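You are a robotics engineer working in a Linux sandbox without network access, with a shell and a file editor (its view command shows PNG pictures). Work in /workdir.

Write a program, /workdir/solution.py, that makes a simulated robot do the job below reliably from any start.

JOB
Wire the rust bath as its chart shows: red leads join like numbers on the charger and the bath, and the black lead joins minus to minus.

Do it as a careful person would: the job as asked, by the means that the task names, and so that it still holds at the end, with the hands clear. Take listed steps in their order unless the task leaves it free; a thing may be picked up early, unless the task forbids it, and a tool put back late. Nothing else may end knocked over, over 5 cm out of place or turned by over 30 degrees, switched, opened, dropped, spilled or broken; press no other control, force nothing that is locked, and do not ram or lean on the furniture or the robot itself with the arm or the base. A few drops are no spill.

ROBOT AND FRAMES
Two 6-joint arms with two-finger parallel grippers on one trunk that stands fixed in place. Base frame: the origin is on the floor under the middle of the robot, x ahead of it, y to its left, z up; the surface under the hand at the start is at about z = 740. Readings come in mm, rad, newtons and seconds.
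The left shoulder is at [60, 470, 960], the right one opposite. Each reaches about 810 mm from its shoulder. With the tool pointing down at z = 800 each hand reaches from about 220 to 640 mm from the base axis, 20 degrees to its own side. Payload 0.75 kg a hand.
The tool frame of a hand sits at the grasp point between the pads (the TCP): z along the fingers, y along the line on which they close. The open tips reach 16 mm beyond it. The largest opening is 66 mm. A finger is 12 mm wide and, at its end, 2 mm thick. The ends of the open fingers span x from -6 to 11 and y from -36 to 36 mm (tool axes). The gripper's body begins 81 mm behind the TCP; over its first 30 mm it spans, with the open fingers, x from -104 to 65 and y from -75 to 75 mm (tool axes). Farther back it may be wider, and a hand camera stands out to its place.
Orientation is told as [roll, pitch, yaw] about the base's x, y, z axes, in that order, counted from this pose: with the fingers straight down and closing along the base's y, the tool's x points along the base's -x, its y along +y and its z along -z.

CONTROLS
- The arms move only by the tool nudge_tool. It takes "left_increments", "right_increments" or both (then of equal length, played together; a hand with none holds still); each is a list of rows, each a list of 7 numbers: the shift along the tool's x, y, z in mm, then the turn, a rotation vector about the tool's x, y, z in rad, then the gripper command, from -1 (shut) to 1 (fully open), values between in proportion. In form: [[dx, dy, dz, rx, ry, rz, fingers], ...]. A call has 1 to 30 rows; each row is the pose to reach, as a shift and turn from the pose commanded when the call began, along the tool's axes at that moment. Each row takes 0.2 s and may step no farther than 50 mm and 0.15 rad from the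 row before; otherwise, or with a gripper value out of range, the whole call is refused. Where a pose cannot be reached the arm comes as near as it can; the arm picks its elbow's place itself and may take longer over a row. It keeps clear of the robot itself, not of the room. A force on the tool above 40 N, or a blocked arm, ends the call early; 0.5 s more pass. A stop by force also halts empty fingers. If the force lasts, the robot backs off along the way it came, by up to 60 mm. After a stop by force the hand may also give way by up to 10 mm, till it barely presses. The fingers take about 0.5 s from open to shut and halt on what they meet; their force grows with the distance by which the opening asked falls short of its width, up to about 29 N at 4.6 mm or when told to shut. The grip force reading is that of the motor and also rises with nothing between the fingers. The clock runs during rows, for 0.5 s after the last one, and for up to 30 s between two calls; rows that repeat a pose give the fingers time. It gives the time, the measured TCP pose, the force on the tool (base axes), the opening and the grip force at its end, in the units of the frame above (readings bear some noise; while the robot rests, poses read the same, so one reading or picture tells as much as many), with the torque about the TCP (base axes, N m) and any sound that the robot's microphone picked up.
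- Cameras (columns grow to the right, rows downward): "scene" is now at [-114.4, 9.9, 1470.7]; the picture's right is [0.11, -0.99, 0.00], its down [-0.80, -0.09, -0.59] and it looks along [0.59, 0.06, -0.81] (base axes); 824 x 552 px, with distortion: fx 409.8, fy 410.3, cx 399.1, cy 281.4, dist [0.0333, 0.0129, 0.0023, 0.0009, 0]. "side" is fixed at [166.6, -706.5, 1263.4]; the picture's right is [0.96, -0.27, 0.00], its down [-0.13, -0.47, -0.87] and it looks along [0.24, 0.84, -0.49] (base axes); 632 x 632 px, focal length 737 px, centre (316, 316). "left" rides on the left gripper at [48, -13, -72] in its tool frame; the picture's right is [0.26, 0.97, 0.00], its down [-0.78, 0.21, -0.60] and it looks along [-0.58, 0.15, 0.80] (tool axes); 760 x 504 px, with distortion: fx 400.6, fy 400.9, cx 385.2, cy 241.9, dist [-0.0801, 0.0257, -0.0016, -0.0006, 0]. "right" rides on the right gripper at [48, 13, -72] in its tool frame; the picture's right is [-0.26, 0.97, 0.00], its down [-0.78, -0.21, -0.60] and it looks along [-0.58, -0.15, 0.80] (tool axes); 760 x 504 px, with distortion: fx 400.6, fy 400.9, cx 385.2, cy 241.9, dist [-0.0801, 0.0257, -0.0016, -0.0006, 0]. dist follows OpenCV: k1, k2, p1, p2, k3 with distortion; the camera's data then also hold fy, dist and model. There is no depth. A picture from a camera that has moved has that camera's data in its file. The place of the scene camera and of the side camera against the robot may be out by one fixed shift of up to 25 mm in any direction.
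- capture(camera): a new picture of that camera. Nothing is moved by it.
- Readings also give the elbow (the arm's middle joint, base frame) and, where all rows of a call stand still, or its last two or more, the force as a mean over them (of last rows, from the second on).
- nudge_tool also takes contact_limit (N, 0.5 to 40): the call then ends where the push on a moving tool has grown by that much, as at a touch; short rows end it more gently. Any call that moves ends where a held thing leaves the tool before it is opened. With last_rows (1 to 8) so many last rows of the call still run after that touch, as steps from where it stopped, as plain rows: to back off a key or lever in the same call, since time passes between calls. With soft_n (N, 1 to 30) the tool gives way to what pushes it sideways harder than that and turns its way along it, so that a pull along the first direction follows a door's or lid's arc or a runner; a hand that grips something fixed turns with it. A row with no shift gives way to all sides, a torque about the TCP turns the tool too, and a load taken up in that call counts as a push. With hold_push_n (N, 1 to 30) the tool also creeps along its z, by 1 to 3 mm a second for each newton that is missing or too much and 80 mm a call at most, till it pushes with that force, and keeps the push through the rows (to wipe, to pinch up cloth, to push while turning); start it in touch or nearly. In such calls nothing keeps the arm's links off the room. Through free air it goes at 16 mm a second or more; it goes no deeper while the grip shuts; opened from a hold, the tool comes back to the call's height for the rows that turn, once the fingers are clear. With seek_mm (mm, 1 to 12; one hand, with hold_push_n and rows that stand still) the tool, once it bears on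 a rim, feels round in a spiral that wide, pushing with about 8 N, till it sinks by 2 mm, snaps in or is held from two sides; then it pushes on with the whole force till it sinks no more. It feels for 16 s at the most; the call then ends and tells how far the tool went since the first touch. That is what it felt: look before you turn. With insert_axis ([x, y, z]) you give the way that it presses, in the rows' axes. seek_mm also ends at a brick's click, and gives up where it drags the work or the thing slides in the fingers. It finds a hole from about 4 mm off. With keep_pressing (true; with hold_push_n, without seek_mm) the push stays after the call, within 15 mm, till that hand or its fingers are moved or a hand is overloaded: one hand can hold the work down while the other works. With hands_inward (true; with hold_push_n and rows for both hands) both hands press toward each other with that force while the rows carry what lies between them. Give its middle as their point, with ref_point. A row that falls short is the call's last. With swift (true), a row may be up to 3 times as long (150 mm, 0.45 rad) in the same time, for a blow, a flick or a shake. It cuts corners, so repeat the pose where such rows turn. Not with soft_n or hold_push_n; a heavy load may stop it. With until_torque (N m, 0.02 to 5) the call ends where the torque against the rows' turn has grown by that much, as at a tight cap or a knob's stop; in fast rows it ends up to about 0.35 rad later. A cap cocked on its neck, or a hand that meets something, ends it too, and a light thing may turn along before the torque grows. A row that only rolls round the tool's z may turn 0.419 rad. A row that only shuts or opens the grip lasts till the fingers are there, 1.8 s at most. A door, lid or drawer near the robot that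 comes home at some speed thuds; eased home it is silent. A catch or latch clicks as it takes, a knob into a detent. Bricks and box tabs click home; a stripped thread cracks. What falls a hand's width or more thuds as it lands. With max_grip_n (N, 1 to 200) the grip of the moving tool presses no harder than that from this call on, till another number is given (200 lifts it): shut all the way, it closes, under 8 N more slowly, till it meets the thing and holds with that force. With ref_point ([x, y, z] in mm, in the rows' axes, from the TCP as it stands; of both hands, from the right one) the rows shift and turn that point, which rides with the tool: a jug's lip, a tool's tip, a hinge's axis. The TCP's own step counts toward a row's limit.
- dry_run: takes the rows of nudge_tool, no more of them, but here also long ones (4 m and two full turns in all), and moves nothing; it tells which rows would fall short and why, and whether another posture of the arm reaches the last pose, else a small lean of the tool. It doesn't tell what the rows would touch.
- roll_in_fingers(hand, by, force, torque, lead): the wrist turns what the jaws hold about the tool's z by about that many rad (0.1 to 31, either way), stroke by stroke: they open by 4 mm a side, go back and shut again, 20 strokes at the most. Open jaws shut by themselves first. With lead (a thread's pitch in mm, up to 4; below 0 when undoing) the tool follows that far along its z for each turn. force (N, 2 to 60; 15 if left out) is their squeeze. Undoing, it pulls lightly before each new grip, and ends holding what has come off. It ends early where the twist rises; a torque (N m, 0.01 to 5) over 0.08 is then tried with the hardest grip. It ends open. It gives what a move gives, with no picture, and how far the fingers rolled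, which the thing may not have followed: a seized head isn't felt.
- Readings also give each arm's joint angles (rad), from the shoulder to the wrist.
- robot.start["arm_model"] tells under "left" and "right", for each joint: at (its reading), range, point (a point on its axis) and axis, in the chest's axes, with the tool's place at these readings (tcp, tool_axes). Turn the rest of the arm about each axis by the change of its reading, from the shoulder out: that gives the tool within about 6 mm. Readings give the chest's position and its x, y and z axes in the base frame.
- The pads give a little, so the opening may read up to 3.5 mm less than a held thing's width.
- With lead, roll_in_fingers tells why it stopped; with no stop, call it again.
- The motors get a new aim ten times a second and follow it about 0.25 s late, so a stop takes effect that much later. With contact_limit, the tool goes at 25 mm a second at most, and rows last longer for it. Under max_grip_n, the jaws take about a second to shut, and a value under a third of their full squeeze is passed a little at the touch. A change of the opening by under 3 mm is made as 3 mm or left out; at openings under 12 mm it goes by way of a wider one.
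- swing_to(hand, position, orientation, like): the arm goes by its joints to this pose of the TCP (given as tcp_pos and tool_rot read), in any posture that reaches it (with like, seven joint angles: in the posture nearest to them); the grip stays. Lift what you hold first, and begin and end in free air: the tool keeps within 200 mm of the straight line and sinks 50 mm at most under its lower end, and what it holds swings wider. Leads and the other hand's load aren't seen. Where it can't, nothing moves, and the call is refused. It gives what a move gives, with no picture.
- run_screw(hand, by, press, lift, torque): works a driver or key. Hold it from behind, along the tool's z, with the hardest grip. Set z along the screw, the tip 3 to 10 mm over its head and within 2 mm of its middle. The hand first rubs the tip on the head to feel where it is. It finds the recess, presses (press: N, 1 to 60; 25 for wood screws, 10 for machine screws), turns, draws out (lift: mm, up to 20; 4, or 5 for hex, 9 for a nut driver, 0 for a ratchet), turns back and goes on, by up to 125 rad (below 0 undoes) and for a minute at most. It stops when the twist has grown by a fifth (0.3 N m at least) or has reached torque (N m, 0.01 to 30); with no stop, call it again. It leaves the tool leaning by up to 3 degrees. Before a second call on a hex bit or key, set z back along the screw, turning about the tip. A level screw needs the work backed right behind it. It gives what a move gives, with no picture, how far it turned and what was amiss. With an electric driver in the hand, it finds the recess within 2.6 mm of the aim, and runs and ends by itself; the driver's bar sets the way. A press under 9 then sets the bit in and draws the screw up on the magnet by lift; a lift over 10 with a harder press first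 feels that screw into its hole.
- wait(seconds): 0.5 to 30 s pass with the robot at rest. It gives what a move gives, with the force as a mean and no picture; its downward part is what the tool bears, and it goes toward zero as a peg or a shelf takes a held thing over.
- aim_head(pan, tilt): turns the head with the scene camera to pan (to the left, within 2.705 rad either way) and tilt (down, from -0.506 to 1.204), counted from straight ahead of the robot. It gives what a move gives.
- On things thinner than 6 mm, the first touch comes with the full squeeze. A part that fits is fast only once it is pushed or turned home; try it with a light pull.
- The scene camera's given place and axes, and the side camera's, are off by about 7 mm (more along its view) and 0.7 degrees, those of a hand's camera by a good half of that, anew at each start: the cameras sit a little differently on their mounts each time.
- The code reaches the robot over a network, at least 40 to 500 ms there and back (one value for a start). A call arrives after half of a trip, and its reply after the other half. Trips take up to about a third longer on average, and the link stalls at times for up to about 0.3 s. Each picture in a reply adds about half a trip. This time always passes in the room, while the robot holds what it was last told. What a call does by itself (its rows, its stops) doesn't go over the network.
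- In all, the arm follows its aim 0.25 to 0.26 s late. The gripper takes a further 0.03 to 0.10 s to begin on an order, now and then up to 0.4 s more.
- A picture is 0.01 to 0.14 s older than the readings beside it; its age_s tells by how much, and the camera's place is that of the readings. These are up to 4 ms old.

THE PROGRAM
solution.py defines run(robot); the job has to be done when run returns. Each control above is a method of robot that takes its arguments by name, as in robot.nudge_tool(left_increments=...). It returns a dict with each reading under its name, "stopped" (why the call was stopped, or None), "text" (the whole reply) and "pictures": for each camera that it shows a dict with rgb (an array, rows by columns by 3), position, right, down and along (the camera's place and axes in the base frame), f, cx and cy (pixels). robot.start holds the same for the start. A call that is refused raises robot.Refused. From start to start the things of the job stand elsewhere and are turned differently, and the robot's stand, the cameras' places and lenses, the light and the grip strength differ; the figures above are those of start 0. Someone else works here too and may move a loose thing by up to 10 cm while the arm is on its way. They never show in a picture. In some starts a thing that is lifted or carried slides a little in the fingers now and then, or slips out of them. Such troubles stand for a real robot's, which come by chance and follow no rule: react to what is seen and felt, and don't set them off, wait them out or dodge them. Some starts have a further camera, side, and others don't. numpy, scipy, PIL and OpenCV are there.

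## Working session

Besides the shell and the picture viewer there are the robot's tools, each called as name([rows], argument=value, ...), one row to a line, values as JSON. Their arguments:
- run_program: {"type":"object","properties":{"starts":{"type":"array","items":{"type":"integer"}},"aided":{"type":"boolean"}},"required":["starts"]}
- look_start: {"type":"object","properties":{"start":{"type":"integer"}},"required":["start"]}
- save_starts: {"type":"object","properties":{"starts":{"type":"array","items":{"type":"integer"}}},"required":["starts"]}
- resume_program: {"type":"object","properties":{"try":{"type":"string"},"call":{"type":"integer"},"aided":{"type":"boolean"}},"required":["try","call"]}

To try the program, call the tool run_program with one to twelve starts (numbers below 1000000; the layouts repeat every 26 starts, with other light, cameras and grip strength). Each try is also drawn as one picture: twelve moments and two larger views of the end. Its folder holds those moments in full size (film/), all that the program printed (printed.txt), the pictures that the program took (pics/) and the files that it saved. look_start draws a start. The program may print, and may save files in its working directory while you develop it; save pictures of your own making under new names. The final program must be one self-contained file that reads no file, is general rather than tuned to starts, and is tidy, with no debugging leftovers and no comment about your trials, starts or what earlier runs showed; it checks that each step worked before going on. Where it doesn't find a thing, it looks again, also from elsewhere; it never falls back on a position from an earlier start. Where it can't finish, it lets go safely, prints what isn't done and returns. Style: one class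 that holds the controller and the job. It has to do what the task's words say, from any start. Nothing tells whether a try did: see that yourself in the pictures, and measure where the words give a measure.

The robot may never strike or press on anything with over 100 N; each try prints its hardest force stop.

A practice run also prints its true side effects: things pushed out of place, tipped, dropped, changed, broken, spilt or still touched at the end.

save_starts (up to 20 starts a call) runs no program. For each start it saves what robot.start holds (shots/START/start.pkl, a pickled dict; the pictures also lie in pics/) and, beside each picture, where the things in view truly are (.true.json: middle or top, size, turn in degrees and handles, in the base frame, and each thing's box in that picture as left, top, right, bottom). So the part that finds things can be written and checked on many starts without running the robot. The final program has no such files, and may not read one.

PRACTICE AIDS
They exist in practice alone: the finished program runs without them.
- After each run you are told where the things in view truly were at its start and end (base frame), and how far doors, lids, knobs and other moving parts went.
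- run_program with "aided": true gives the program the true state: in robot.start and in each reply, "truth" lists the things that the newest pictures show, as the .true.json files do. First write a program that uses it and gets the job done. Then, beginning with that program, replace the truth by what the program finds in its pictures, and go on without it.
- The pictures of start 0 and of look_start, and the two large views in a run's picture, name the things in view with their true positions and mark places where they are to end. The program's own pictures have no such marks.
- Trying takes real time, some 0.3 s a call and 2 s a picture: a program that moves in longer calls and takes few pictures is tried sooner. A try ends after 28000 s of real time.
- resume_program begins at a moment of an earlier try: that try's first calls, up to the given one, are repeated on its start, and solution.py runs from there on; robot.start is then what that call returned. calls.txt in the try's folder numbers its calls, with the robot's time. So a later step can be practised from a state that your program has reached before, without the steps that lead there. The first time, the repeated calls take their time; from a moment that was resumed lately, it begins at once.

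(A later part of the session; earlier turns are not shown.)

```bash
cd /workdir; cat t28.py; cat t8.py | head -30
```

```text
from t8 import *
import time
for n in range(26):
    w=world(n); c,b=w.devices; o='%2d'%n
    for k in w.CHARGER_ORDER:
        if k in('minus','1'):
            o+=' | c%s'%k[0]
            for s in (58,72):
                w.held=Bag(p=np.array([4.,0,12]),axis=np.array([np.sin(np.radians(s)),0,np.cos(np.radians(s))]),plug=w.plugs[0])
                m,h,hand=max((*w.best_heading(h,c,k),h) for h in SIDES); o+=' %s%.1f@%d'%(hand[0],m,np.degrees(h-c.heading))
        c.filled[k]=w.plugs[0]
    for k in w.BATH_ORDER:
        o+=' | b%s'%k[0]; w.held=None; t=time.time()
        hand=max((*w.best_heading(h,b,k),h) for h in SIDES)[2]; t=time.time()-t
        for s in (52,58,64,72):
            w.held=Bag(p=np.array([4.,0,12]),axis=np.array([np.sin(np.radians(s)),0,np.cos(np.radians(s))]),plug=w.plugs[0])
            m,h=w.best_heading(hand,b,k)
            if k in '13' or s in (58,72): o+=' %s%.1f@%.0f'%(hand[0] if s<59 and (s==52 or k not in '13') else '',m,np.degrees(h-b.heading))
        b.filled[k]=w.plugs[0]
    print(o.replace('0.','.'))
print(t)
from lib import *
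import pickle,json
np.set_printoptions(precision=1,suppress=True,linewidth=200)
def world(n):
    st=pickle.load(open(f"shots/{n}/start.pkl",'rb')); T={}
    import glob
    for f in glob.glob(f'shots/{n}/pics/*.true.json'):
        for t in json.load(open(f))['things']: T[(t['name'],tuple(t['centre']))]=t
    w=Wiring(Bag(start=st)); T=list(T.values())
    import os
    C=pickle.load(open('worlds.pkl','rb')) if os.path.exists('worlds.pkl') else {}
    if n not in C:
        v=make_view(st['pictures']['scene']); F=[find_device(v,d,np.array([520,50,d.top]),np.eye(3),300,0.55,[8,8,.5,.005,.005,.08],8) for d in w.devices]
        t=[t for t in T if 'bath' in t['name']]; P=np.array([t['centre'] for t in T if 'plug' in t['name']])
        ds=np.array([P[np.linalg.norm(P-q.p,axis=1).argmin()]-q.p-3.5*q.axis for q in lying_plugs(v,LYING,.5) if q.edges>.7]); sh=np.r_[t[0]['centre'][:2]-F[1].p[:2],0] if t else np.median(ds,0)*[1,1,0]
        C[n]=[(f.p+sh,heading_of(f.R[:,0]),f.score) for f in F]; pickle.dump(C,open('worlds.pkl','wb'))
    for d,c in zip(w.devices,C[n]): d.p,d.heading,d.score=c
    P=[t for t in T if 'plug' in t['name']]; mid=np.mean([t['centre'][1] for t in P])
    for t in P:
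        a=level(np.radians(t['yaw']+90)); a=a*np.sign(a[1])*np.sign(t['centre'][1]-mid)
        w.plugs.append(Bag(p=np.array([*t['centre'][:2],LYING])-3.5*a,axis=a,colour=RED if 'red' in t['name'] else DARK,seen=True,missed=False,stirred=False,sure=False,mate=None,socket=None,tried=[],laid=[]))
    return w
if __name__=='__main__':
  for n in range(26):
    w=world(n)
    if not w: print(n,'none'); continue
    o='%2d %.1f %.1f'%(n,*[d.score for d in w.devices])
    for p in sorted(w.plugs,key=lambda p:-p.p[0])[:4]:
        gap=min(box_distance(p.p,d.p,d.heading,[*d.half,200]) for d in w.devices)
        a=max(w.best_grasp(h,p,True)[0] for h in SIDES); b=max(w.best_grasp(h,p,False) for h in SIDES)
```

```bash
cd /workdir && wc -l vis.py dev.py geo.py ctl.py debug.py && cat build.py && sed -n 1,420p ctl.py
```

```text
  326 vis.py
  135 dev.py
   75 geo.py
 1037 ctl.py
  110 debug.py
 1683 total
import sys
parts=[open('vis.py').read(), open('dev.py').read().replace('from vis import *\n\n\n',''), open('geo.py').read(), open('ctl.py').read()]
s='\n\n'.join(p.strip('\n')+'\n' for p in parts)
open('lib.py','w').write(s)
extra=''.join('\n'+a+'\n' for a in sys.argv[1:] if a!='final')
open('solution.py','w').write(s+(open('debug.py').read()+extra if 'final' not in sys.argv else ''))
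class Mishap(Exception):
    """A step did not go as it should."""


class Wiring:
    """Joins the charger and the bath, one plug at a time, in an order that keeps the cords off the empty sockets."""

    CHARGER_ORDER = ("minus", "4", "3", "2", "1")
    BATH_ORDER = ("2", "1", "minus", "3", "4")
    SLANT = np.radians(51)
    TRIM = np.radians(45)
    GRAZING = np.radians(58)
    SEAT = np.array([2.4, 0, 13.6])
    SHOVES = ((4, 0, 0), (8, 0, 0), (14, 0, 0), (20, 0, 0), (25, 0, 0), (28, 0, 0), (28, 6, 0), (28, 0, 6), (28, 0, -6), (28, -8, 0),
              (31, 0, 0), (31, 9, 0), (31, 0, 0))
    LOOKOUTS = np.array([(70, 20, 85, 0.6), (45, 12, 35, 0.25), (20, 8, 13, 0)])

    def __init__(self, robot):
        self.robot = robot
        self.last = robot.start
        self.shoulder = {hand: np.array(self.last["chest position"]) + np.array(self.last["chest axes"]).T
                         @ robot.start["arm_model"][hand]["point"][1] for hand in SIDES}
        self.grip = {hand: 66. for hand in SIDES}
        self.lag = {hand: np.zeros(6) for hand in SIDES}
        self.mount = {}
        for hand in SIDES:
            p, R = self.pose(hand)
            view = make_view(robot.start["pictures"][hand])
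            at, axes = R.T @ (view.p - p), R.T @ view.R
            self.mount[hand] = Bag(told_p=at, told_R=axes, p=at, R=axes, quality=0.)
        self.offset = {hand: np.zeros(3) for hand in SIDES}
        self.devices = [charger_model(), bath_model()]
        for device in self.devices:
            device.p, device.heading, device.seen_by = None, 0., {}
        self.plugs = []
        self.ghosts = []
        self.leads = {}
        self.failed = Counter()
        self.held = None
        self.scene = None
        self.table = np.zeros(CELLS.shape[:2], bool)

    # ---------------------------------------------------------------- moving

    def pose(self, hand):
        return (np.array(self.last[hand + "_tcp_pos"], float),
                Rotation.from_euler("xyz", self.last[hand + "_tool_rot"]).as_matrix() @ STRAIGHT_DOWN)

    def width(self, hand):
        return self.last[hand + "_grip_width"]

    def chain(self, hand, change=np.zeros(6)):
        """The tool's pose on the chest and its Jacobian, with the joints turned by change from their readings."""
        model, angles = self.robot.start["arm_model"][hand], self.last[hand + "_joint angles"]
        R, shift, joints = np.eye(3), np.zeros(3), []
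        for i, more in zip(JOINTS, change):
            axis, point = R @ model["axis"][i], R @ model["point"][i] + shift
            joints.append((axis, point))
            swing = turn(axis * (angles[i] + more - model["at"][i]))
            R, shift = swing @ R, swing @ (shift - point) + point
        p = R @ model["tcp"] + shift
        return p, R @ np.transpose(model["tool_axes"]), np.stack([np.r_[np.cross(axis, p - point), axis] for axis, point in joints], 1)

    def joint_step(self, hand, twist):
        """The turns of the joints that shift and turn the tool by twist."""
        p, R, _ = self.chain(hand)
        goal, step, weight = (p + twist[:3], turn(twist[3:]) @ R), np.zeros(6), np.repeat([1, 200], 3)
        for _ in range(3):
            *pose, J = self.chain(hand, step)
            J = J * weight[:, None]
            step = step + np.linalg.solve(J.T @ J + 25 * np.eye(6), J.T @ (twist_between(pose, goal) * weight))
        return step

    def send(self, hand, poses, origin=None, **options):
        """Plays poses, counted from origin, on one hand."""
        p, R = origin or self.pose(hand)
        fingers = float(np.clip(self.grip[hand] / 33 - 1, -1, 1))
        rows = [[*map(float, R.T @ (q - p)), *map(float, turn_of(R.T @ Q)), fingers] for q, Q in poses]
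        try:
            self.last = self.robot.nudge_tool(**{hand + "_increments": rows}, **options)
        except self.robot.Refused as refusal:
            raise Mishap(f"a move was refused: {refusal}")
        if self.last["stopped"]:
            self.lag[hand] = PLAY * [0, 1, 0, 0, 0, 0]
        if self.held and "snap" in self.last["text"]:
            self.held.home = True
        if self.held and self.held.hand == hand and self.width(hand) < 8 and not (self.held.stands or self.held.home):
            self.held.plug.p, self.held.plug.seen = np.r_[self.pose(hand)[0][:2], LYING], False
            self.held = None
            raise Mishap("the plug slipped out of the fingers")
        if self.last["stopped"]:
            raise Mishap(f"the {hand} arm was stopped: {self.last['stopped']}")

    def angles(self, hand, p, R):
        """Heading, lean and roll of a pose, with the heading counted round from the way the arm points."""
        heading, roll, lean = Rotation.from_matrix(R @ STRAIGHT_DOWN).as_euler("ZXY")
        arm = heading_of(p - 200 * R[:, 2] - self.shoulder[hand])
        return np.array([arm + wrapped(heading - arm), -lean, roll])

    def path(self, hand, start, goal, step):
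        """Poses from start to goal: in a straight line, or bowed toward the shoulder and upward as reach, room and cord ask."""
        a, b = self.angles(hand, *start), self.angles(hand, *goal)
        inward, far = level(heading_of(self.shoulder[hand] - (start[0] + goal[0]) / 2)), np.linalg.norm(goal[0] - start[0])

        def comfort(poses):
            return np.min([(self.ease(hand, p, R), self.room(hand, p - self.offset[hand], R, self.grip[hand]) / 100,
                            self.slack(p - self.offset[hand]) / 400) for p, R in poses], 0)

        enough, paths = np.minimum(comfort([start, goal]), 0.3) - [0.12, 0.04, 0.03], []
        for bow in sorted((x * inward + z * UP for x in (0, 30, 60, 100) for z in (0, 35, 70, 110)), key=np.linalg.norm):
            n = int(max((far + 3 * np.linalg.norm(bow)) / step, np.linalg.norm(b - a) / 0.115)) + 1
            poses = [(start[0] + k * (goal[0] - start[0]) + bow * np.sin(np.pi * k), tool_axes(*(a + k * (b - a))))
                     for k in np.arange(1, n + 1) / n]
            spare = (comfort(poses) - enough).min()
            if spare >= 0 or (far < 100 and np.linalg.norm(b - a) < 0.5):
                return poses
            paths.append((spare - np.linalg.norm(bow) / 1000, poses))
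        return max(paths, key=lambda path: path[0])[1]

    def move(self, hand, p, R, within=None, step=35.):
        """Goes straight to a pose through free air, then corrects on the readings till it is within so many mm."""
        for _ in range(6):
            poses = [self.pose(hand)] + self.path(hand, self.pose(hand), (p, R), step)
            if len(poses) <= 3:
                self.creep(hand, p, R)
            else:
                self.send(hand, poses[1:21])
                self.lag[hand] = PLAY * np.sign(self.joint_step(hand, 0.2 * twist_between(*poses[:21][-2:])))
            if len(poses) <= 21:
                break
        for _ in range(5):
            miss = twist_between(self.pose(hand), (p, R))
            if np.linalg.norm(miss[:3]) > 45 or np.linalg.norm(miss[3:]) > 0.25:
                raise Mishap(f"the {hand} arm fell short")
            if not within or np.linalg.norm(miss * [1, 1, 0.5, 100, 100, 100]) < within:
                break
            self.creep(hand, p, R)

    def creep(self, hand, p, R, free=True, push=0., drag=np.zeros(3)):
        """A short, exact move. Each joint is told to go further by the lag of its friction, and by what it gives under a
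        downward push and a sideways drag (N) on the held plug. In free air that lag is known anew for each joint that moves."""
        start, lag, J = self.pose(hand), self.lag[hand], self.chain(hand)[2]
        step = self.joint_step(hand, twist_between(start, (p, R)))
        way = step + self.joint_step(hand, np.r_[-2 * np.sign(push) * UP, 0, 0, 0])
        lead = np.where(np.abs(way) > 0.0008, np.sign(way) * PLAY, np.clip(lag, -PLAY, PLAY))
        if push:
            lead = lead + J.T @ np.r_[drag - push * UP, np.cross(R @ (self.held.p + TIP * self.held.axis), -push * UP)] / STIFFNESS
        knots = [lag, lead, lead + step]
        changes = [a + k * (b - a) for a, b in zip(knots, knots[1:])
                   for n in [int(np.linalg.norm(J @ (b - a) * np.repeat([1, 150], 3)) / (5 if push else 14)) + 1] for k in np.arange(1, n + 1) / n]
        self.send(hand, [self.chain(hand, change)[:2] for change in changes[-30:]], self.chain(hand, lag)[:2])
        moved = -self.joint_step(hand, twist_between(self.pose(hand), start))
        lag = lead + step - moved
        self.lag[hand] = np.where(np.abs(moved) > 0.0026, np.sign(moved) * PLAY, np.clip(lag, -PLAY, PLAY)) if free else lag

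    def lower(self, hand, p, R, doubt):
        """Lowers the hand on the vertical through p till it rests lightly on something, which is due within doubt mm of p.

        Returns how high above p it stands."""
        now = self.pose(hand)[0][2] - p[2]
        for height in np.arange(doubt + 4, -doubt - 5, -2.5):
            if height < now - 1:
                self.creep(hand, p + height * UP, R, free=height > doubt)
                before, now = now, self.pose(hand)[0][2] - p[2]
                if now > max(height + 2.2, before - 1.2) and (now < doubt + 1 or self.last[hand + "_force"][2] > 12):
                    break
        return now

    def bear(self, hand, R, push):
        """Presses the held plug down with push (N) till it sinks no further."""
        line = self.pose(hand)[0]
        for _ in range(6):
            before = self.pose(hand)[0][2]
            self.creep(hand, np.r_[line[:2], before], R, free=False, push=push)
            if self.pose(hand)[0][2] > before - 0.7:
                break

    def set_grip(self, hand, width, force=200.):
        self.grip[hand] = width
        self.send(hand, [self.pose(hand)] * 3, max_grip_n=force)

    def park(self, hand):
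        home = np.array([300., 430 * SIDES[hand], 1030])
        p, R = self.pose(hand)
        if np.linalg.norm(p - home) < 40:
            return
        try:
            if p[2] < 930:
                self.move(hand, np.r_[p[:2] - unit(p[:2] - self.shoulder[hand][:2]) * (p[0] > 380) * 30, 950], R)
            self.grip[hand] = 66.
            self.move(hand, home, STRAIGHT_DOWN, step=45.)
        except Mishap:
            try:
                self.last = self.robot.swing_to(hand=hand, position=home.tolist(), orientation=[0., 0., 0.],
                                                like=list(self.robot.start[hand + "_joint angles"]))
            except self.robot.Refused as refusal:
                raise Mishap(f"the {hand} arm can't get clear: {refusal}")

    # ---------------------------------------------------------------- reach and room

    def ease(self, hand, p, R):
        """How far the arm stays from its limits at a pose: at least 1 when at ease, below 0 when it can't get there."""
        upper, fore = 305.9, 300.
        wrist = p - 200 * R[:, 2] - self.shoulder[hand]
        far = np.linalg.norm(wrist)
        if not 150 < far < 600:
            return -1 - abs(far - 600) / 100
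        out, rise = level(heading_of(wrist)), np.arcsin(wrist[2] / far)
        shoulder = rise + np.arccos((upper ** 2 + far ** 2 - fore ** 2) / (2 * upper * far))
        slope = rise - np.arccos((fore ** 2 + far ** 2 - upper ** 2) / (2 * fore * far))
        forearm, side, z = out * np.cos(slope) + UP * np.sin(slope), np.cross(UP, out), R[:, 2]
        hinge = unit(np.cross(forearm, z))
        bend = np.arccos(np.clip(forearm @ z, -1, 1))
        twist = np.arctan2(z @ side, z @ np.cross(side, forearm))
        spin = np.arctan2(R[:, 1] @ np.cross(z, hinge), R[:, 1] @ hinge)
        facing = wrapped(heading_of(np.cross(R[:, 1], UP)) - heading_of(wrist))
        return min((598 - far) / 40, (shoulder - 0.2) / 0.1, (bend - 0.2) / 0.25, (2.12 - bend) / 0.15,
                   (2.75 - abs(twist)) / 0.3, (2.85 - max(abs(spin), abs(facing))) / 0.3)

    def socket(self, device, name):
        return device.p + turn(UP * device.heading) @ device.sockets[name]

    def slack(self, p):
        """How much cord is to spare with the held plug at p."""
        mate = self.held and self.held.plug.mate
        return CORD - np.linalg.norm(p - (self.socket(*mate.socket) + 30 * UP if mate.socket else mate.p)) if mate else CORD

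    def room(self, hand, p, R, width, but=None):
        """The gap between the gripper and the fixed or standing things, leaving aside the plug or device that it works on;
        p is in the scene camera's reckoning."""
        local, finger = gripper_points(hand, width)
        points = local @ R.T + p
        gaps = [3 * (points[~finger, 2].min() - TABLE - 7),
                box_distance(points + self.offset[hand], np.array([-130., 0, 633]), 0, [300, 900, 200]).min() - 5]
        for device in self.devices:
            if device.p is None:
                continue
            doubt = -5 if device is but else 0.08 * np.linalg.norm(local - [0, 0, 15], axis=1)
            for x, deep, wide, top in device.solids:
                centre = device.p + x * level(device.heading) + (top - 100 - device.top) * UP
                resting = finger * any(plug is but and plug.p[2] > top for plug in self.plugs)
                gaps.append((box_distance(points, centre, device.heading, [deep, wide, 100]) - doubt + 16 * resting).min())
            gaps += [box_distance(points, self.socket(device, name) + UP * 20, 0, [7, 7, 22]).min() for name in device.filled]
            gaps.append(box_distance(points, np.array([device.p[0] + 240, 0, 850]), 0, [100, 900, 180]).min())
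        for plug in self.plugs:
            if plug.socket is None and plug.seen and plug is not but and points[:, 2].min() < plug.p[2] + 33:
                gaps.append(box_distance(points, plug.p, heading_of(plug.axis), [14, 6, 6]).min() + 7)
        return min(gaps)

    def grasp(self, p, axis, slant, roll, flip=False):
        """The pose and the opening that take a lying plug, with the fingers at slant to its axis and their tips on the table."""
        R = tool_axes(heading_of(axis) + np.pi * (not flip), slant - np.pi / 2, roll)
        width = 31 - 22 * abs(roll)
        low = -np.min(np.stack(grid((-1.6, 8.3), (-width / 2 - 2, width / 2 + 2), [15]), 1) @ R[2])
        rise = unit(UP - R[:, 1] * R[2, 1])
        return p - axis * (10 if slant < 1.1 else 1) + rise * (low - 7.5) / rise[2], R, width

    def grasp_merit(self, hand, plug, p, axis, style):
        q, R, width = self.grasp(p, axis, *style)
        merit = min(1, *(self.ease(hand, q + self.offset[hand] + UP * up, R) for up in (0, 90)))
        return min(merit, (self.room(hand, q, R, width, plug) - 2) / 12) if merit > 0 else merit

    def sure_merit(self, hand, plug, p, axis, slant, swing):
        """The merit of a grasp for plugging that still holds if the plug lies turned by swing, either way."""
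        merit = 1.
        for angle in (0, swing, -swing):
            if merit > 0:
                merit = min(merit, self.grasp_merit(hand, plug, p, turn(UP * angle) @ axis, (slant, 0, False)))
        return merit

    def best_grasp(self, hand, plug, to_insert, at=None):
        """The best way for a hand to take a plug, as it lies or at another pose, as (merit, style); merit is below 0 if
        there is none. Ways that have failed count less."""
        p, axis = at or (plug.p, plug.axis)
        ways = [(self.grasp_merit(hand, plug, p, axis, style) * (0.85 - 1.5 * abs(roll) - 0.7 * (UPRIGHT - slant)), style)
                for slant in (UPRIGHT, 1.25) for roll in (0, -0.13, 0.13, -0.24, 0.24, -0.33, 0.33)
                for style in [(slant, roll, False), (slant, roll, True)][:2 - to_insert]]
        if to_insert:
            ways.append((self.sure_merit(hand, plug, p, axis, self.SLANT, 0.12), (self.SLANT, 0, False)))
        return max((merit * 0.4 ** plug.tried.count((hand, style)), style) for merit, style in ways)

    def plugging_pose(self, hand, socket, heading, held, back=0., aside=0., up=0., lean=0.):
        """The pose that holds the tip of the pin so far before a socket, to the hand's own side of it and above it."""
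        R, left = tool_axes(heading, self.SLANT), np.cross(UP, level(heading))
        R = turn(left * lean) @ aligning(R @ held.axis, -UP) @ R
        return socket - back * level(heading) + aside * SIDES[hand] * left + up * UP - R @ (held.p + TIP * held.axis), R

    def heading_merit(self, hand, device, name, heading):
        """How well a hand can plug into a socket while it faces heading: up to 1, and below 0 if it can't."""
        held = self.held or Bag(p=np.array([4., 0, 12]), axis=np.array([np.sin(self.GRAZING), 0, np.cos(self.GRAZING)]))
        socket, lean = self.socket(device, name), self.excess(held)
        stages = [(0, 0, -16, 0), (0, 6, 0, lean), (28, 0, 0, lean), *(self.LOOKOUTS[1:] + [0, 0, 0, lean])]
        poses = [self.plugging_pose(hand, socket, heading, held, *stage) for stage in stages]
        twisted = [self.plugging_pose(hand, socket, heading + twist, held, 0, 0, -10) for twist in (-0.07, 0.07)]
        known = device.seen_by.get(hand)
        shift = known.wrist if known else self.offset[hand] + 12 * flat(socket - self.shoulder[hand])
        return min(1, *(self.ease(hand, p + shift, R) for p, R in poses + twisted),
                   *((self.room(hand, p, R, 26, device) - 1) / 8 for p, R in poses))

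    def best_heading(self, hand, device, name):
        """The best side from which a hand can plug into a socket, as (merit, heading)."""
        merits = {aside: self.heading_merit(hand, device, name, device.heading + aside) for aside in np.radians(np.arange(-67.5, 68, 7.5))}
        return max((min(merit, merit * (1 - 0.4 * abs(aside))), device.heading + aside) for aside, merit in merits.items())

    # ---------------------------------------------------------------- looking

    def look(self, hand):
        """A picture of a hand's camera, placed by the fingers that it sees."""
        view, mount, width = make_view(self.robot.capture(camera=hand)["pictures"][hand]), self.mount[hand], self.width(hand)
        R = view.R @ mount.told_R.T
        p = view.p - R @ mount.told_p
        if mount.quality < 0.9 and width > 25:
            view.p, view.R = mount.told_p, mount.told_R
            fingers = finger_outline(width)
            fit = fit_outline(view, lambda x: placed(fingers, x[:3] + view.p - turn(x[3:]) @ view.p, turn(x[3:])),
                              [4, 4, 4, .005, .005, .005], [40, 30, 20, 10, 5, 3, 2])
            if fit.good.mean() > max(mount.quality, 0.4):
                back = turn(-fit.x[3:])
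                mount.p, mount.R, mount.quality = mount.told_p - back @ fit.x[:3], back @ mount.told_R, fit.good.mean()
        view.p, view.R, view.tcp = p + R @ mount.p, R @ mount.R, p
        view.hidden = finger_mask(view, p, R, width)
        return view

    def open_table(self, eye, spots, margin=4.):
        """Which spots lie before or beside the devices, and are not covered by them as seen from eye."""
        free = spots[:, 0] < max(device.p[0] for device in self.devices) + 70
        for device in self.devices:
            for z in np.linspace(LYING, device.top, 6):
                at = spots + (eye - spots) * (z - LYING) / (eye[2] - LYING)
                free &= box_distance(at, device.p, device.heading, [*device.half, 200]) > margin - 12 * (z > LYING)
        return free

    def find_devices(self, view):
        for device in self.devices:
            guess = (np.array([520, 50, device.top]), np.eye(3), 300) if device.p is None else (device.p, turn(UP * device.heading), 130)
            found = find_device(view, device, *guess, 0.55, [8, 8, .5, .005, .005, .08], 8)
            if found.score < 0.3:
                raise Mishap(f"the {device.name} is not in sight")
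            for known in device.seen_by.values():
                known.p = known.p + found.p - device.p
            device.p, device.heading = found.p, heading_of(found.R[:, 0])

    def loose_plugs(self, view, lift, shift=np.zeros(3)):
        """The plugs that lie on the table or on the charger; shift is where the view's camera takes the scene camera's origin to be."""
        charger, eye = self.devices[0], view.p - shift
        seen = lying_plugs(view, LYING, lift, lambda spots: self.open_table(eye, spots - shift))
        seen += lying_plugs(view, charger.top + 7.5, lift, lambda spots: box_distance(spots - shift, charger.p, charger.heading, [*charger.half, 99]) < 0)
        standing = [self.socket(device, name) + 18 * UP for device in self.devices for name in device.filled]
        return [plug for plug in seen if plug.edges > 0.55 and plug.paint > 0.22
                and all(np.linalg.norm(np.cross(p - eye, unit(plug.p - shift - eye))) > 15 for p in standing)]

    def looks_empty(self, device, name):
        """Whether the scene picture shows the bare device where a plug in this socket would hide it."""
        at, (colour, green, heights) = self.socket(device, name), device.behind_plug
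        up, aside = grid(heights, (-3, 0, 3))
        px = project(self.scene, at + up[:, None] * UP + aside[:, None] * unit(np.cross(at - self.scene.p, UP)))
        return sample(self.scene.paint, colour, px).mean() > 0.85 and sample(self.scene.edge, GREEN, px).mean() > green

    def survey(self):
        """With the hands out of the way, finds the devices and the loose plugs, and checks the plugged ones."""
        for hand in sorted(SIDES, key=lambda hand: self.pose(hand)[0][2]):
            self.park(hand)
        if self.scene is None:
            self.last = self.robot.aim_head(pan=0.1, tilt=0.9)
        self.scene = make_view(self.robot.capture(camera="scene")["pictures"]["scene"])
        self.find_devices(self.scene)
        seen = [fit for fit in self.loose_plugs(self.scene, 0.5) if all(np.linalg.norm(fit.p - p) > 12 for p in self.ghosts) or fit.edges > 0.85]
        for plug in self.plugs:
            plug.seen = False
            surplus = (sum(fit.colour == plug.colour and fit.edges > 0.7 and fit.paint > 0.4 for fit in seen)
                       - sum(other.colour == plug.colour and other.socket is None for other in self.plugs))
            if plug.socket and surplus > 0 and self.looks_empty(*plug.socket):
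                print(f"the plug is out of socket {plug.socket[1]} of the {plug.socket[0].name}")
                del plug.socket[0].filled[plug.socket[1]]
                plug.p, plug.socket, plug.stirred = self.socket(*plug.socket), None, True
        self.follow(seen)
        self.table |= self.spanned()

    def spanned(self):
        """The cells between the things that stand and lie on the table."""
        points = [device.p + turn(UP * device.heading) @ [0, side * device.half[1], 0] for device in self.devices for side in (1, -1)]
        points += [plug.p + s * plug.axis for plug in self.plugs if plug.socket is None and plug.seen for s in (-24, 30)]
        hull = cv2.convexHull(np.stack(cell_of(np.array(points))[::-1], 1).astype(np.int32))
        return cv2.fillConvexPoly(np.zeros(self.table.shape, np.uint8), hull, 1).astype(bool)

    def follow(self, seen):
        """Matches the plugs in a picture to those that are missing, which stay about where they were unless their lead was
        handled; the rest are new."""
        loose = [plug for plug in self.plugs if plug.socket is None and not plug.seen]
        cost = np.array([[(np.sqrt(np.linalg.norm(a.p - b.p)) + 3 * (1 - a.axis @ b.axis)) * (0.4 if a.stirred else 1)
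                          + 1000 * (a.colour != b.colour) - 8 * b.edges - 6 * (a.stirred or not a.missed) for b in seen]
                         for a in loose]).reshape(len(loose), len(seen))
        new = set(range(len(seen)))
        for i, j in zip(*linear_sum_assignment(np.minimum(cost, 0))):
            if cost[i, j] < 0:
                plug, fit = loose[i], seen[j]
                plug.sure &= not plug.stirred and fit.edges < 0.8 and np.linalg.norm(plug.p - fit.p) < 50
                if not plug.sure:
                    plug.p, plug.axis = fit.p, flat(fit.axis)
                plug.seen, plug.stirred = True, False
                new.remove(j)
        for plug in loose:
            plug.missed = not plug.seen
        for plug in (seen[j] for j in new):
            if sum(known.colour == plug.colour for known in self.plugs if known.mate) < (8 if plug.colour == RED else 2):
                self.plugs.append(Bag(p=plug.p, axis=flat(plug.axis), colour=plug.colour, seen=True, missed=False, stirred=False,
                                      sure=False, mate=None, socket=None, tried=[], laid=[]))
        self.pair()
        if sum(plug.mate is not None for plug in self.plugs) == 10:
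            self.plugs = [plug for plug in self.plugs if plug.mate]

    def pair(self):
        """Finds out which plugs are the two ends of one lead, which lies stretched across the table, by following the cords."""
        for colour in (RED, DARK):
            single = [plug for plug in self.plugs if plug.mate is None and plug.colour == colour and plug.seen]
            left = [i for i, plug in enumerate(single) if plug.axis[1] > 0]
            right = [i for i, plug in enumerate(single) if plug.axis[1] <= 0]
            if not left or not right:
                continue
            length = cord_lengths(self.scene, np.array([plug.p - 28 * plug.axis for plug in single]), colour)
```

```bash
cd /workdir && sed -n 420,740p ctl.py
```

```text
            length = cord_lengths(self.scene, np.array([plug.p - 28 * plug.axis for plug in single]), colour)
            spans = np.array([[single[i].p - single[j].p for j in right] for i in left])
            fits = (np.abs(spans[..., 0]) < 200) & (380 < spans[..., 1]) & (spans[..., 1] < 590)
            for i, j in zip(*linear_sum_assignment(length[left][:, right] + 0.03 * spans[..., 0] ** 2 + 1e6 * ~fits)):
                if fits[i, j]:
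                    single[left[i]].mate, single[right[j]].mate = single[right[j]], single[left[i]]

    def match(self, hand, seen):
        """Tells which of the known plugs each one in a hand's picture is (or None), by the pattern that they make."""
        known = [plug for plug in self.plugs if plug.socket is None and plug.seen]
        trust = np.array([plug.edges * ramp(np.linalg.norm((plug.p - self.pose(hand)[0])[:2]), 240, 120) for plug in seen])
        best = (0., [None] * len(seen))
        for shift in [a.p - b.p for a in seen for b in known if a.colour == b.colour]:
            off = np.linalg.norm((shift - self.offset[hand])[:2])
            gaps = np.array([[np.linalg.norm((a.p - b.p - shift)[:2]) + 99 * (a.colour != b.colour) + 20 * (1 - a.axis @ b.axis)
                              for b in known] for a in seen])
            merit = trust @ np.maximum(1 - gaps.min(1) / 18, 0) + 0.8 - off / 40
            if off < 60 and merit > best[0]:
                best = (merit, [known[gap.argmin()] if gap.min() < 14 else None for gap in gaps])
        return best[1]

    def spot(self, hand, plug):
        """Finds a plug in the picture of a hand above it."""
        seen = [other for other in lying_plugs(self.look(hand), plug.p[2]) if other.edges > 0.5 and other.paint > 0.15]
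        matches = self.match(hand, seen)
        for other, known in zip(seen, matches):
            if known is plug:
                return other
        for other, known in zip(seen, matches):
            at = np.r_[(other.p - self.offset[hand])[:2], plug.p[2]]
            if known is None and other.colour == plug.colour and other.edges > 0.62 and np.linalg.norm(at - plug.p) < 50:
                plug.p, plug.axis, plug.sure = at, flat(other.axis), True
                raise Mishap("the plug lies otherwise than it seemed")
        plug.sure = False
        self.ghosts.append(plug.p)
        raise Mishap("the plug is not where it was")

    def viewpoint(self, spot):
        """The merit, the hand and the pose for a look at a spot of the table from nearly straight above."""
        views = []
        for hand in SIDES:
            for aside, lean in zip(*grid(np.arange(-1.5, 1.6, 0.5), (-0.45, -0.2, 0.05))):
                R = tool_axes(heading_of(spot - self.shoulder[hand]) + aside, lean)
                p = spot - R @ [-72, 0, 190]
                merit = min(1, self.ease(hand, p + self.offset[hand], R), (self.room(hand, p, R, 66) - 25) / 20)
                views.append((merit * (0.5 - lean - 0.15 * abs(aside)), hand, p + self.offset[hand], R))
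        return max(views, key=lambda view: view[0])

    def search(self, near, found):
        """Looks over the table with the hands' cameras, from near outward, till found() holds."""
        middle = np.mean([device.p for device in self.devices], 0)
        spots = np.stack(grid((200, middle[0] - 150, middle[0]), middle[1] + np.arange(-300, 301, 200), [LYING]), 1)
        for spot in [np.r_[near[:2], LYING], *sorted(spots, key=lambda spot: np.linalg.norm(spot - near))]:
            merit, hand, p, R = self.viewpoint(spot)
            if merit <= 0:
                continue
            self.park(next(other for other in SIDES if other != hand))
            self.move(hand, np.r_[p[:2], max(p[2], 980)], R)
            self.move(hand, p, R)
            seen = self.loose_plugs(self.look(hand), 6., self.offset[hand])
            new = [plug for plug, known in zip(seen, self.match(hand, seen)) if known is None]
            for plug in new:
                plug.p = np.r_[(plug.p - self.offset[hand])[:2], LYING if plug.p[2] < 790 else self.devices[0].top + 7.5]
            self.follow(new)
            if found():
                return self.park(hand)
        self.ghosts = []
        raise Mishap("a plug is nowhere to be seen")

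    def gauge(self, view, anew=False):
        """Measures how the plug sits in the fingers, and hides it in the view."""
        held, mount, colour = self.held, self.mount[self.held.hand], self.held.plug.colour
        own = Bag(**{**vars(view), "p": mount.p, "R": mount.R, "edge": view.hue})
        own.hidden = finger_mask(own, np.zeros(3), np.eye(3), self.width(held.hand) + 1, [-SIDES[held.hand]])
        best = fit_held(own, held.p, held.axis, colour)
        if anew or best.ends < 0.7:
            moved = fit_held(own, held.p * [1, 0, 1], unit(held.axis * [1, 0, 1]), colour, search=True)
            if moved.match > best.match + (-0.05 if anew or best.match < 0.38 else 0.12):
                best = moved
        if best.match < 0.38:
            raise Mishap("the plug does not sit well in the fingers")
        held.p, held.axis = best.p, best.axis
        outline = project(own, plug_outline(own.p, held.p, held.axis, colour)[:, :3])
        view.hidden |= cv2.fillConvexPoly(np.zeros(view.hidden.shape, np.uint8), cv2.convexHull(outline.round().astype(np.int32)), 1).astype(bool)

    def lift(self, p):
        """Lifts the held plug off the table and measures how it sits."""
        hand = self.held.hand
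        self.move(hand, p, self.pose(hand)[1], step=25.)
        self.gauge(self.look(hand), anew=True)

    def sight(self, hand, device, name, *spans):
        """Finds a device in a hand's picture, within the least of these spans (mm) that holds it. Its top is level, which
        tells how the hand truly stands. Notes any cord at the socket, and tells whether it saw the device."""
        view = self.look(hand)
        self.gauge(view)
        known = self.belief(hand, device)
        view.p, view.R = view.tcp + known.tilt @ (view.p - view.tcp), known.tilt @ view.R
        upright, fits = turn(UP * device.heading), []
        for span, lift in [(span, 0) for span in spans] + [(spans[-1], lift * min(1, spans[-1] / 15)) for lift in (7, -7)]:
            spread = np.repeat([10, .06], 3) * min(1, span / 25)
            fits.append(find_device(view, device, known.p + lift * UP, upright, span, 0.15 * (span > 20), spread, min(6., 1 + span / 5), view.tcp))
            if fits[-1].score > 0.45:
                break
        found = max(fits, key=lambda fit: fit.score)
        if found.score < 0.3 and found.discs[name] < 14:
            return False
        wrong = upright @ found.R.T
        p, tilt, fingers = view.tcp + wrong @ (found.p - view.tcp), wrong @ known.tilt, self.pose(hand)[1][:, 2]
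        device.seen_by[hand] = Bag(p=p, tilt=tilt, wrist=p - device.p + 200 * (tilt @ fingers - fingers))
        self.held.hindered |= spans[-1] < 50 and cord_near(view, device, name, found.p, found.R)
        return True

    def belief(self, hand, device):
        """Where a device stands by a hand's readings, and the turn that takes the read axes of its tool to the true ones."""
        return device.seen_by.get(hand) or Bag(p=device.p + self.offset[hand], tilt=np.eye(3))

    # ---------------------------------------------------------------- handling

    def home_in(self, hand, plug, style):
        """Brings the open fingers close over a lying plug by sight. Returns the plug as the hand sees it."""
        q, R, width = self.grasp(plug.p + self.offset[hand], plug.axis, *style)
        self.grip[hand] = 66.
        self.move(hand, q + UP * 150 - 30 * level(heading_of(q - self.shoulder[hand])), R)
        self.move(hand, q + UP * 90 + 30 * (style[0] - self.SLANT) * flat(R[:, 0]), R)
        seen = self.spot(hand, plug)
        self.grip[hand] = width
        for height in (40, 17, 17, 17):
            q, R, _ = self.grasp(seen.p, flat(seen.axis), *style)
            if self.ease(hand, q, R) < -0.2:
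                raise Mishap("the plug lies turned out of reach")
            self.move(hand, q + UP * height, R, within=2.)
            view = self.look(hand)
            fits = lying_plugs(view, seen.p[2], allowed=lambda spots: np.linalg.norm(spots - seen.p, axis=1) < 30)
            fits = [fit for fit in fits if fit.colour == plug.colour and np.linalg.norm(fit.p - seen.p) < 18 and fit.axis @ seen.axis > 0.7]
            seen = max(fits + [fit_resting(view, seen.p, seen.axis, plug.colour, 6.)], key=lambda fit: fit.edges)
            if seen.edges < 0.45:
                raise Mishap("the plug is no longer under the hand")
            q, R, _ = self.grasp(seen.p, flat(seen.axis), *style)
            if height < 20 and np.linalg.norm((q - self.pose(hand)[0])[:2]) < 2.5:
                break
        for other in SIDES:
            if other == hand or not self.offset[other].any():
                self.offset[other] = (seen.p - plug.p) * [1, 1, 0]
        return seen

    def close_on(self, hand, seen, along, style, shallow):
        """Feels for the table and closes on a plug so far from its middle; a shallow grip leaves the plug room to turn past
        the fingertips. Tells whether the fingers hold the plug and nothing else."""
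        axis, usual = flat(seen.axis), 1.7 if seen.colour == RED else 4.8
        q, R, width = self.grasp(seen.p + along * axis, axis, *style)
        if along:
            self.move(hand, self.pose(hand)[0] + 16 * UP, R)
            self.move(hand, q + 17 * UP, R, within=2.)
        contact = self.lower(hand, q, R, 6)
        if contact > 11:
            return False
        centre, pin = R.T @ (seen.p - q), R.T @ axis
        rise = 10.7 - centre[2] - (3 - centre[0]) * pin[2] / pin[0]
        self.creep(hand, *self.pose(hand), free=False)
        if shallow and rise > 1.5:
            for height in (12, 6, 3, 0):
                self.creep(hand, q + (np.clip(contact, usual - 1, usual + 1.5) + rise + height) * UP, R)
        self.set_grip(hand, 0.)
        if 11 < self.width(hand) < 16:
            return True
        self.set_grip(hand, width)
        return False

    def take(self, hand, plug, to_insert):
        """Takes a lying plug by the middle or, where something lies against it there, nearer to one of its ends."""
        _, style = self.best_grasp(hand, plug, to_insert)
        plug.tried.append((hand, style))
        seen = self.home_in(hand, plug, style)
        plug.stirred = plug.mate.stirred = True
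        if not any(self.close_on(hand, seen, along, style, to_insert and style[0] > self.SLANT and not along) for along in (0, 7, -6)):
            raise Mishap("the fingers did not close on the plug")
        q, R = self.pose(hand)
        self.held = Bag(hand=hand, plug=plug, p=R.T @ (seen.p - q) * [1, 0, 1], axis=unit(R.T @ seen.axis * [1, 0, 1]), style=style,
                        stands=None, home=False, hindered=False)
        self.lift(q + UP * 85 - 15 * flat(seen.axis))
        plug.tried = []

    def hover(self, p, axis, style, height):
        """Brings the held plug so high over a spot of the table. Returns the pose in which it would lie there."""
        hand = self.held.hand
        q, R, _ = self.grasp(p + self.offset[hand], axis, *style)
        here = self.pose(hand)[0]
        if here[2] > q[2] + 120:
            self.move(hand, np.r_[q[:2] - 30 * unit(q[:2] - self.shoulder[hand][:2]), min(here[2], 930)], R)
        self.move(hand, q + UP * 70 - 20 * axis, R)
        self.move(hand, q + UP * height, R, within=4.)
        return q, R

    def lay(self, p, axis, doubt):
        held, hand = self.held, self.held.hand
        q, R = self.hover(p, axis, (held.style[0], 0, held.style[2]), doubt + 13)
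        self.lower(hand, q, R, doubt)
        held.plug.p, held.plug.axis = p, axis
        held.plug.laid.append((p, axis))
        self.held = None
        self.set_grip(hand, 30.)
        self.move(hand, self.pose(hand)[0] + UP * 60, R)

    def excess(self, held):
        """How much flatter than suits its camera the hand has to be for the held plug to stand upright."""
        return max(np.arctan2(held.axis[0], held.axis[2]) - self.GRAZING, 0)

    def misfit(self):
        """How far the held plug is from its slant, and from its place along its own axis, for plugging; up to 1 will do."""
        slant = np.arctan2(self.held.axis[0], self.held.axis[2])
        along = self.held.p @ [np.sin(self.SLANT), 0, np.cos(self.SLANT)]
        return abs(slant - self.GRAZING) / 0.31, abs(along - 11) / 7

    def trim(self, device, name):
        """Gives the held plug its slant for plugging: pressed flat on the table in a light grip, it turns between the pads."""
        held, hand = self.held, self.held.hand
        for enough in (0.09, 0.16):
            cramped = self.excess(held) > 0.02 and self.best_heading(hand, device, name)[0] < 0.15
            if self.misfit()[1] > 1.3 or not (cramped or self.excess(held) > enough):
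                break
            held.style = (self.TRIM, 0, False)
            _, p, axis = self.better_place(held.plug, None, {hand: (1, held.style)})
            held.plug.laid.append((p, axis))
            q, R = self.hover(p, axis, held.style, 30)
            self.set_grip(hand, 0., 5.)
            self.lower(hand, q, R, 11)
            self.bear(hand, R, 9.)
            self.creep(hand, *self.pose(hand), free=False)
            held.axis = unit(held.axis + 2 * R.T @ axis)
            self.set_grip(hand, 0.)
            self.lift(self.pose(hand)[0] + UP * 70)
        if max(self.misfit()) > 1:
            raise Mishap("the plug does not take its place in the fingers")

    def rake(self, plug):
        """Draws a plug out with the fingertips from where it lies too close to something to be gripped."""
        ways = []
        for heading in heading_of(plug.axis) + np.array([1.1, 1.57, 2.04, -1.1, -1.57, -2.04]):
            out = -level(heading)
            gain, far = max((min(0.5, max(self.best_grasp(hand, plug, False, (plug.p + far * out, plug.axis))[0] for hand in SIDES)) - far / 400, far)
                            for far in (20, 35, 50, 70))
            if gain <= 0:
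                continue
            for hand in SIDES:
                for lean, beyond in zip(*grid((0.15, 0.3, 0.45, 0.6), (16, 11, 6))):
                    R = tool_axes(heading, lean)
                    grasp = -beyond * out - 7 * UP - R @ CORNER
                    ease = min(self.ease(hand, plug.p + self.offset[hand] + grasp + more, R) for more in (0, far * out, 60 * (out + UP)))
                    merit = min(1, ease, (self.room(hand, plug.p + grasp, R, 12, plug) + 1) / 5)
                    ways.append((merit * (gain + beyond / 16 - 0.4 * lean + 0.2 * abs(np.cross(out, plug.axis)[2])), hand, grasp, R, out, far + beyond - 7))
        merit, hand, grasp, R, out, far = max(ways, key=lambda way: way[0], default=(0,) * 6)
        if merit <= 0:
            raise Mishap("the plug is out of the hands' reach")
        for height in (130, 60):
            self.move(hand, plug.p + self.offset[hand] + grasp + 60 * out + height * UP, R, within=8.)
        q = self.spot(hand, plug).p * [1, 1, 0] + plug.p[2] * UP + grasp
        self.grip[hand] = 12.
        self.move(hand, q + 26 * UP, R, within=2.)
        q = q + (self.lower(hand, q, R, 12) + 1) * UP
        plug.stirred = True
        for part in np.linspace(0, far, int(far / 12) + 2)[1:]:
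            self.creep(hand, q + part * out, R)
        self.move(hand, q + far * out + 70 * UP, R)
        plug.p, plug.tried = plug.p + (far - 7) * out, []

    def aim(self, device, name, heading, back=0., aside=0., up=0., lean=0.):
        """The pose to ask of the holding hand so that the pin truly stands at these offsets from a socket."""
        if max(self.misfit()) > 1.4:
            raise Mishap("the plug has turned in the fingers")
        held, known = self.held, self.belief(self.held.hand, device)
        p, R = self.plugging_pose(held.hand, self.socket(device, name) + known.p - device.p, heading, held, back, aside, up, lean + self.excess(held))
        return p, known.tilt.T @ R

    def approach(self, device, name, heading):
        """Brings the pin close to a socket by sight, and starts again from further off where it loses sight of it."""
        hand = self.held.hand
        lookouts = self.LOOKOUTS + [2.5 * max((self.held.p + TIP * self.held.axis)[0] - 30, 0), 0, 0, 0]
        while lookouts[0, 0] < 170 and self.ease(hand, *self.aim(device, name, heading, *lookouts[0])) < 0.4:
            lookouts[0] += (12, 0, -2, -0.02)
        p, R = self.aim(device, name, heading, *lookouts[0])
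        before = [p + [-back, 0, -10] for back in (40, 20)]
        self.move(hand, next((q for q in before if self.ease(hand, q, R) > 0.3), p), R)
        for again in range(3):
            for offsets, within, spans in zip(lookouts, (12., 5., 2.5), ((110,), (18, 30), (6, 15))):
                self.move(hand, *self.aim(device, name, heading, *(offsets + again * np.array([12, -4, 3, 0]))), within=within)
                if not self.sight(hand, device, name, *spans):
                    break
            else:
                return
            device.seen_by.pop(hand, None)
        raise Mishap(f"the {hand} hand does not see the {device.name}")

    def alight(self, device, name, heading, aside, drift=np.zeros(3)):
        """Sets the pin down lightly, so far beside a socket, allowing for the drift of the arm. Returns the pose aimed at."""
        hand = self.held.hand
        p, R = self.aim(device, name, heading, 0, aside)
        if self.pose(hand)[0][2] < p[2] + 5:
            self.creep(hand, np.r_[self.pose(hand)[0][:2], p[2] + 9], R)
        self.move(hand, p - drift + 9 * UP, R, within=2.5)
        self.lower(hand, p - drift, R, 2)
        return p, R

    def sweep(self, device, name, heading, way):
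        """Runs the pin round a socket, one way (1) or the other (-1), to push any cord clear."""
        hand = self.held.hand
        for angle in way * np.radians(np.arange(0, 391, 30)):
            p, R = self.aim(device, name, heading, 10.5 * np.sin(angle), 10.5 * np.cos(angle))
            self.creep(hand, np.r_[p[:2], max(self.pose(hand)[0][2], p[2])], R, free=False, push=1.)
        self.held.hindered = False

    def sound(self, device, name, sunk=0.):
        """With the pin pressed on a device's top, or sunk so far into it, learns how far it is from the camera, which a
        picture tells only roughly."""
        held, hand = self.held, self.held.hand
        self.sight(hand, device, name, 2, 6)
        (p, R), known = self.pose(hand), self.belief(hand, device)
        ball, R = held.p + (TIP - PIN) * held.axis, known.tilt @ R
        ray = unit(ball - self.mount[hand].p)
        further = (known.p[2] + PIN - sunk - (p + R @ ball)[2]) / (R @ ray)[2]
        held.hindered |= further > 5
```

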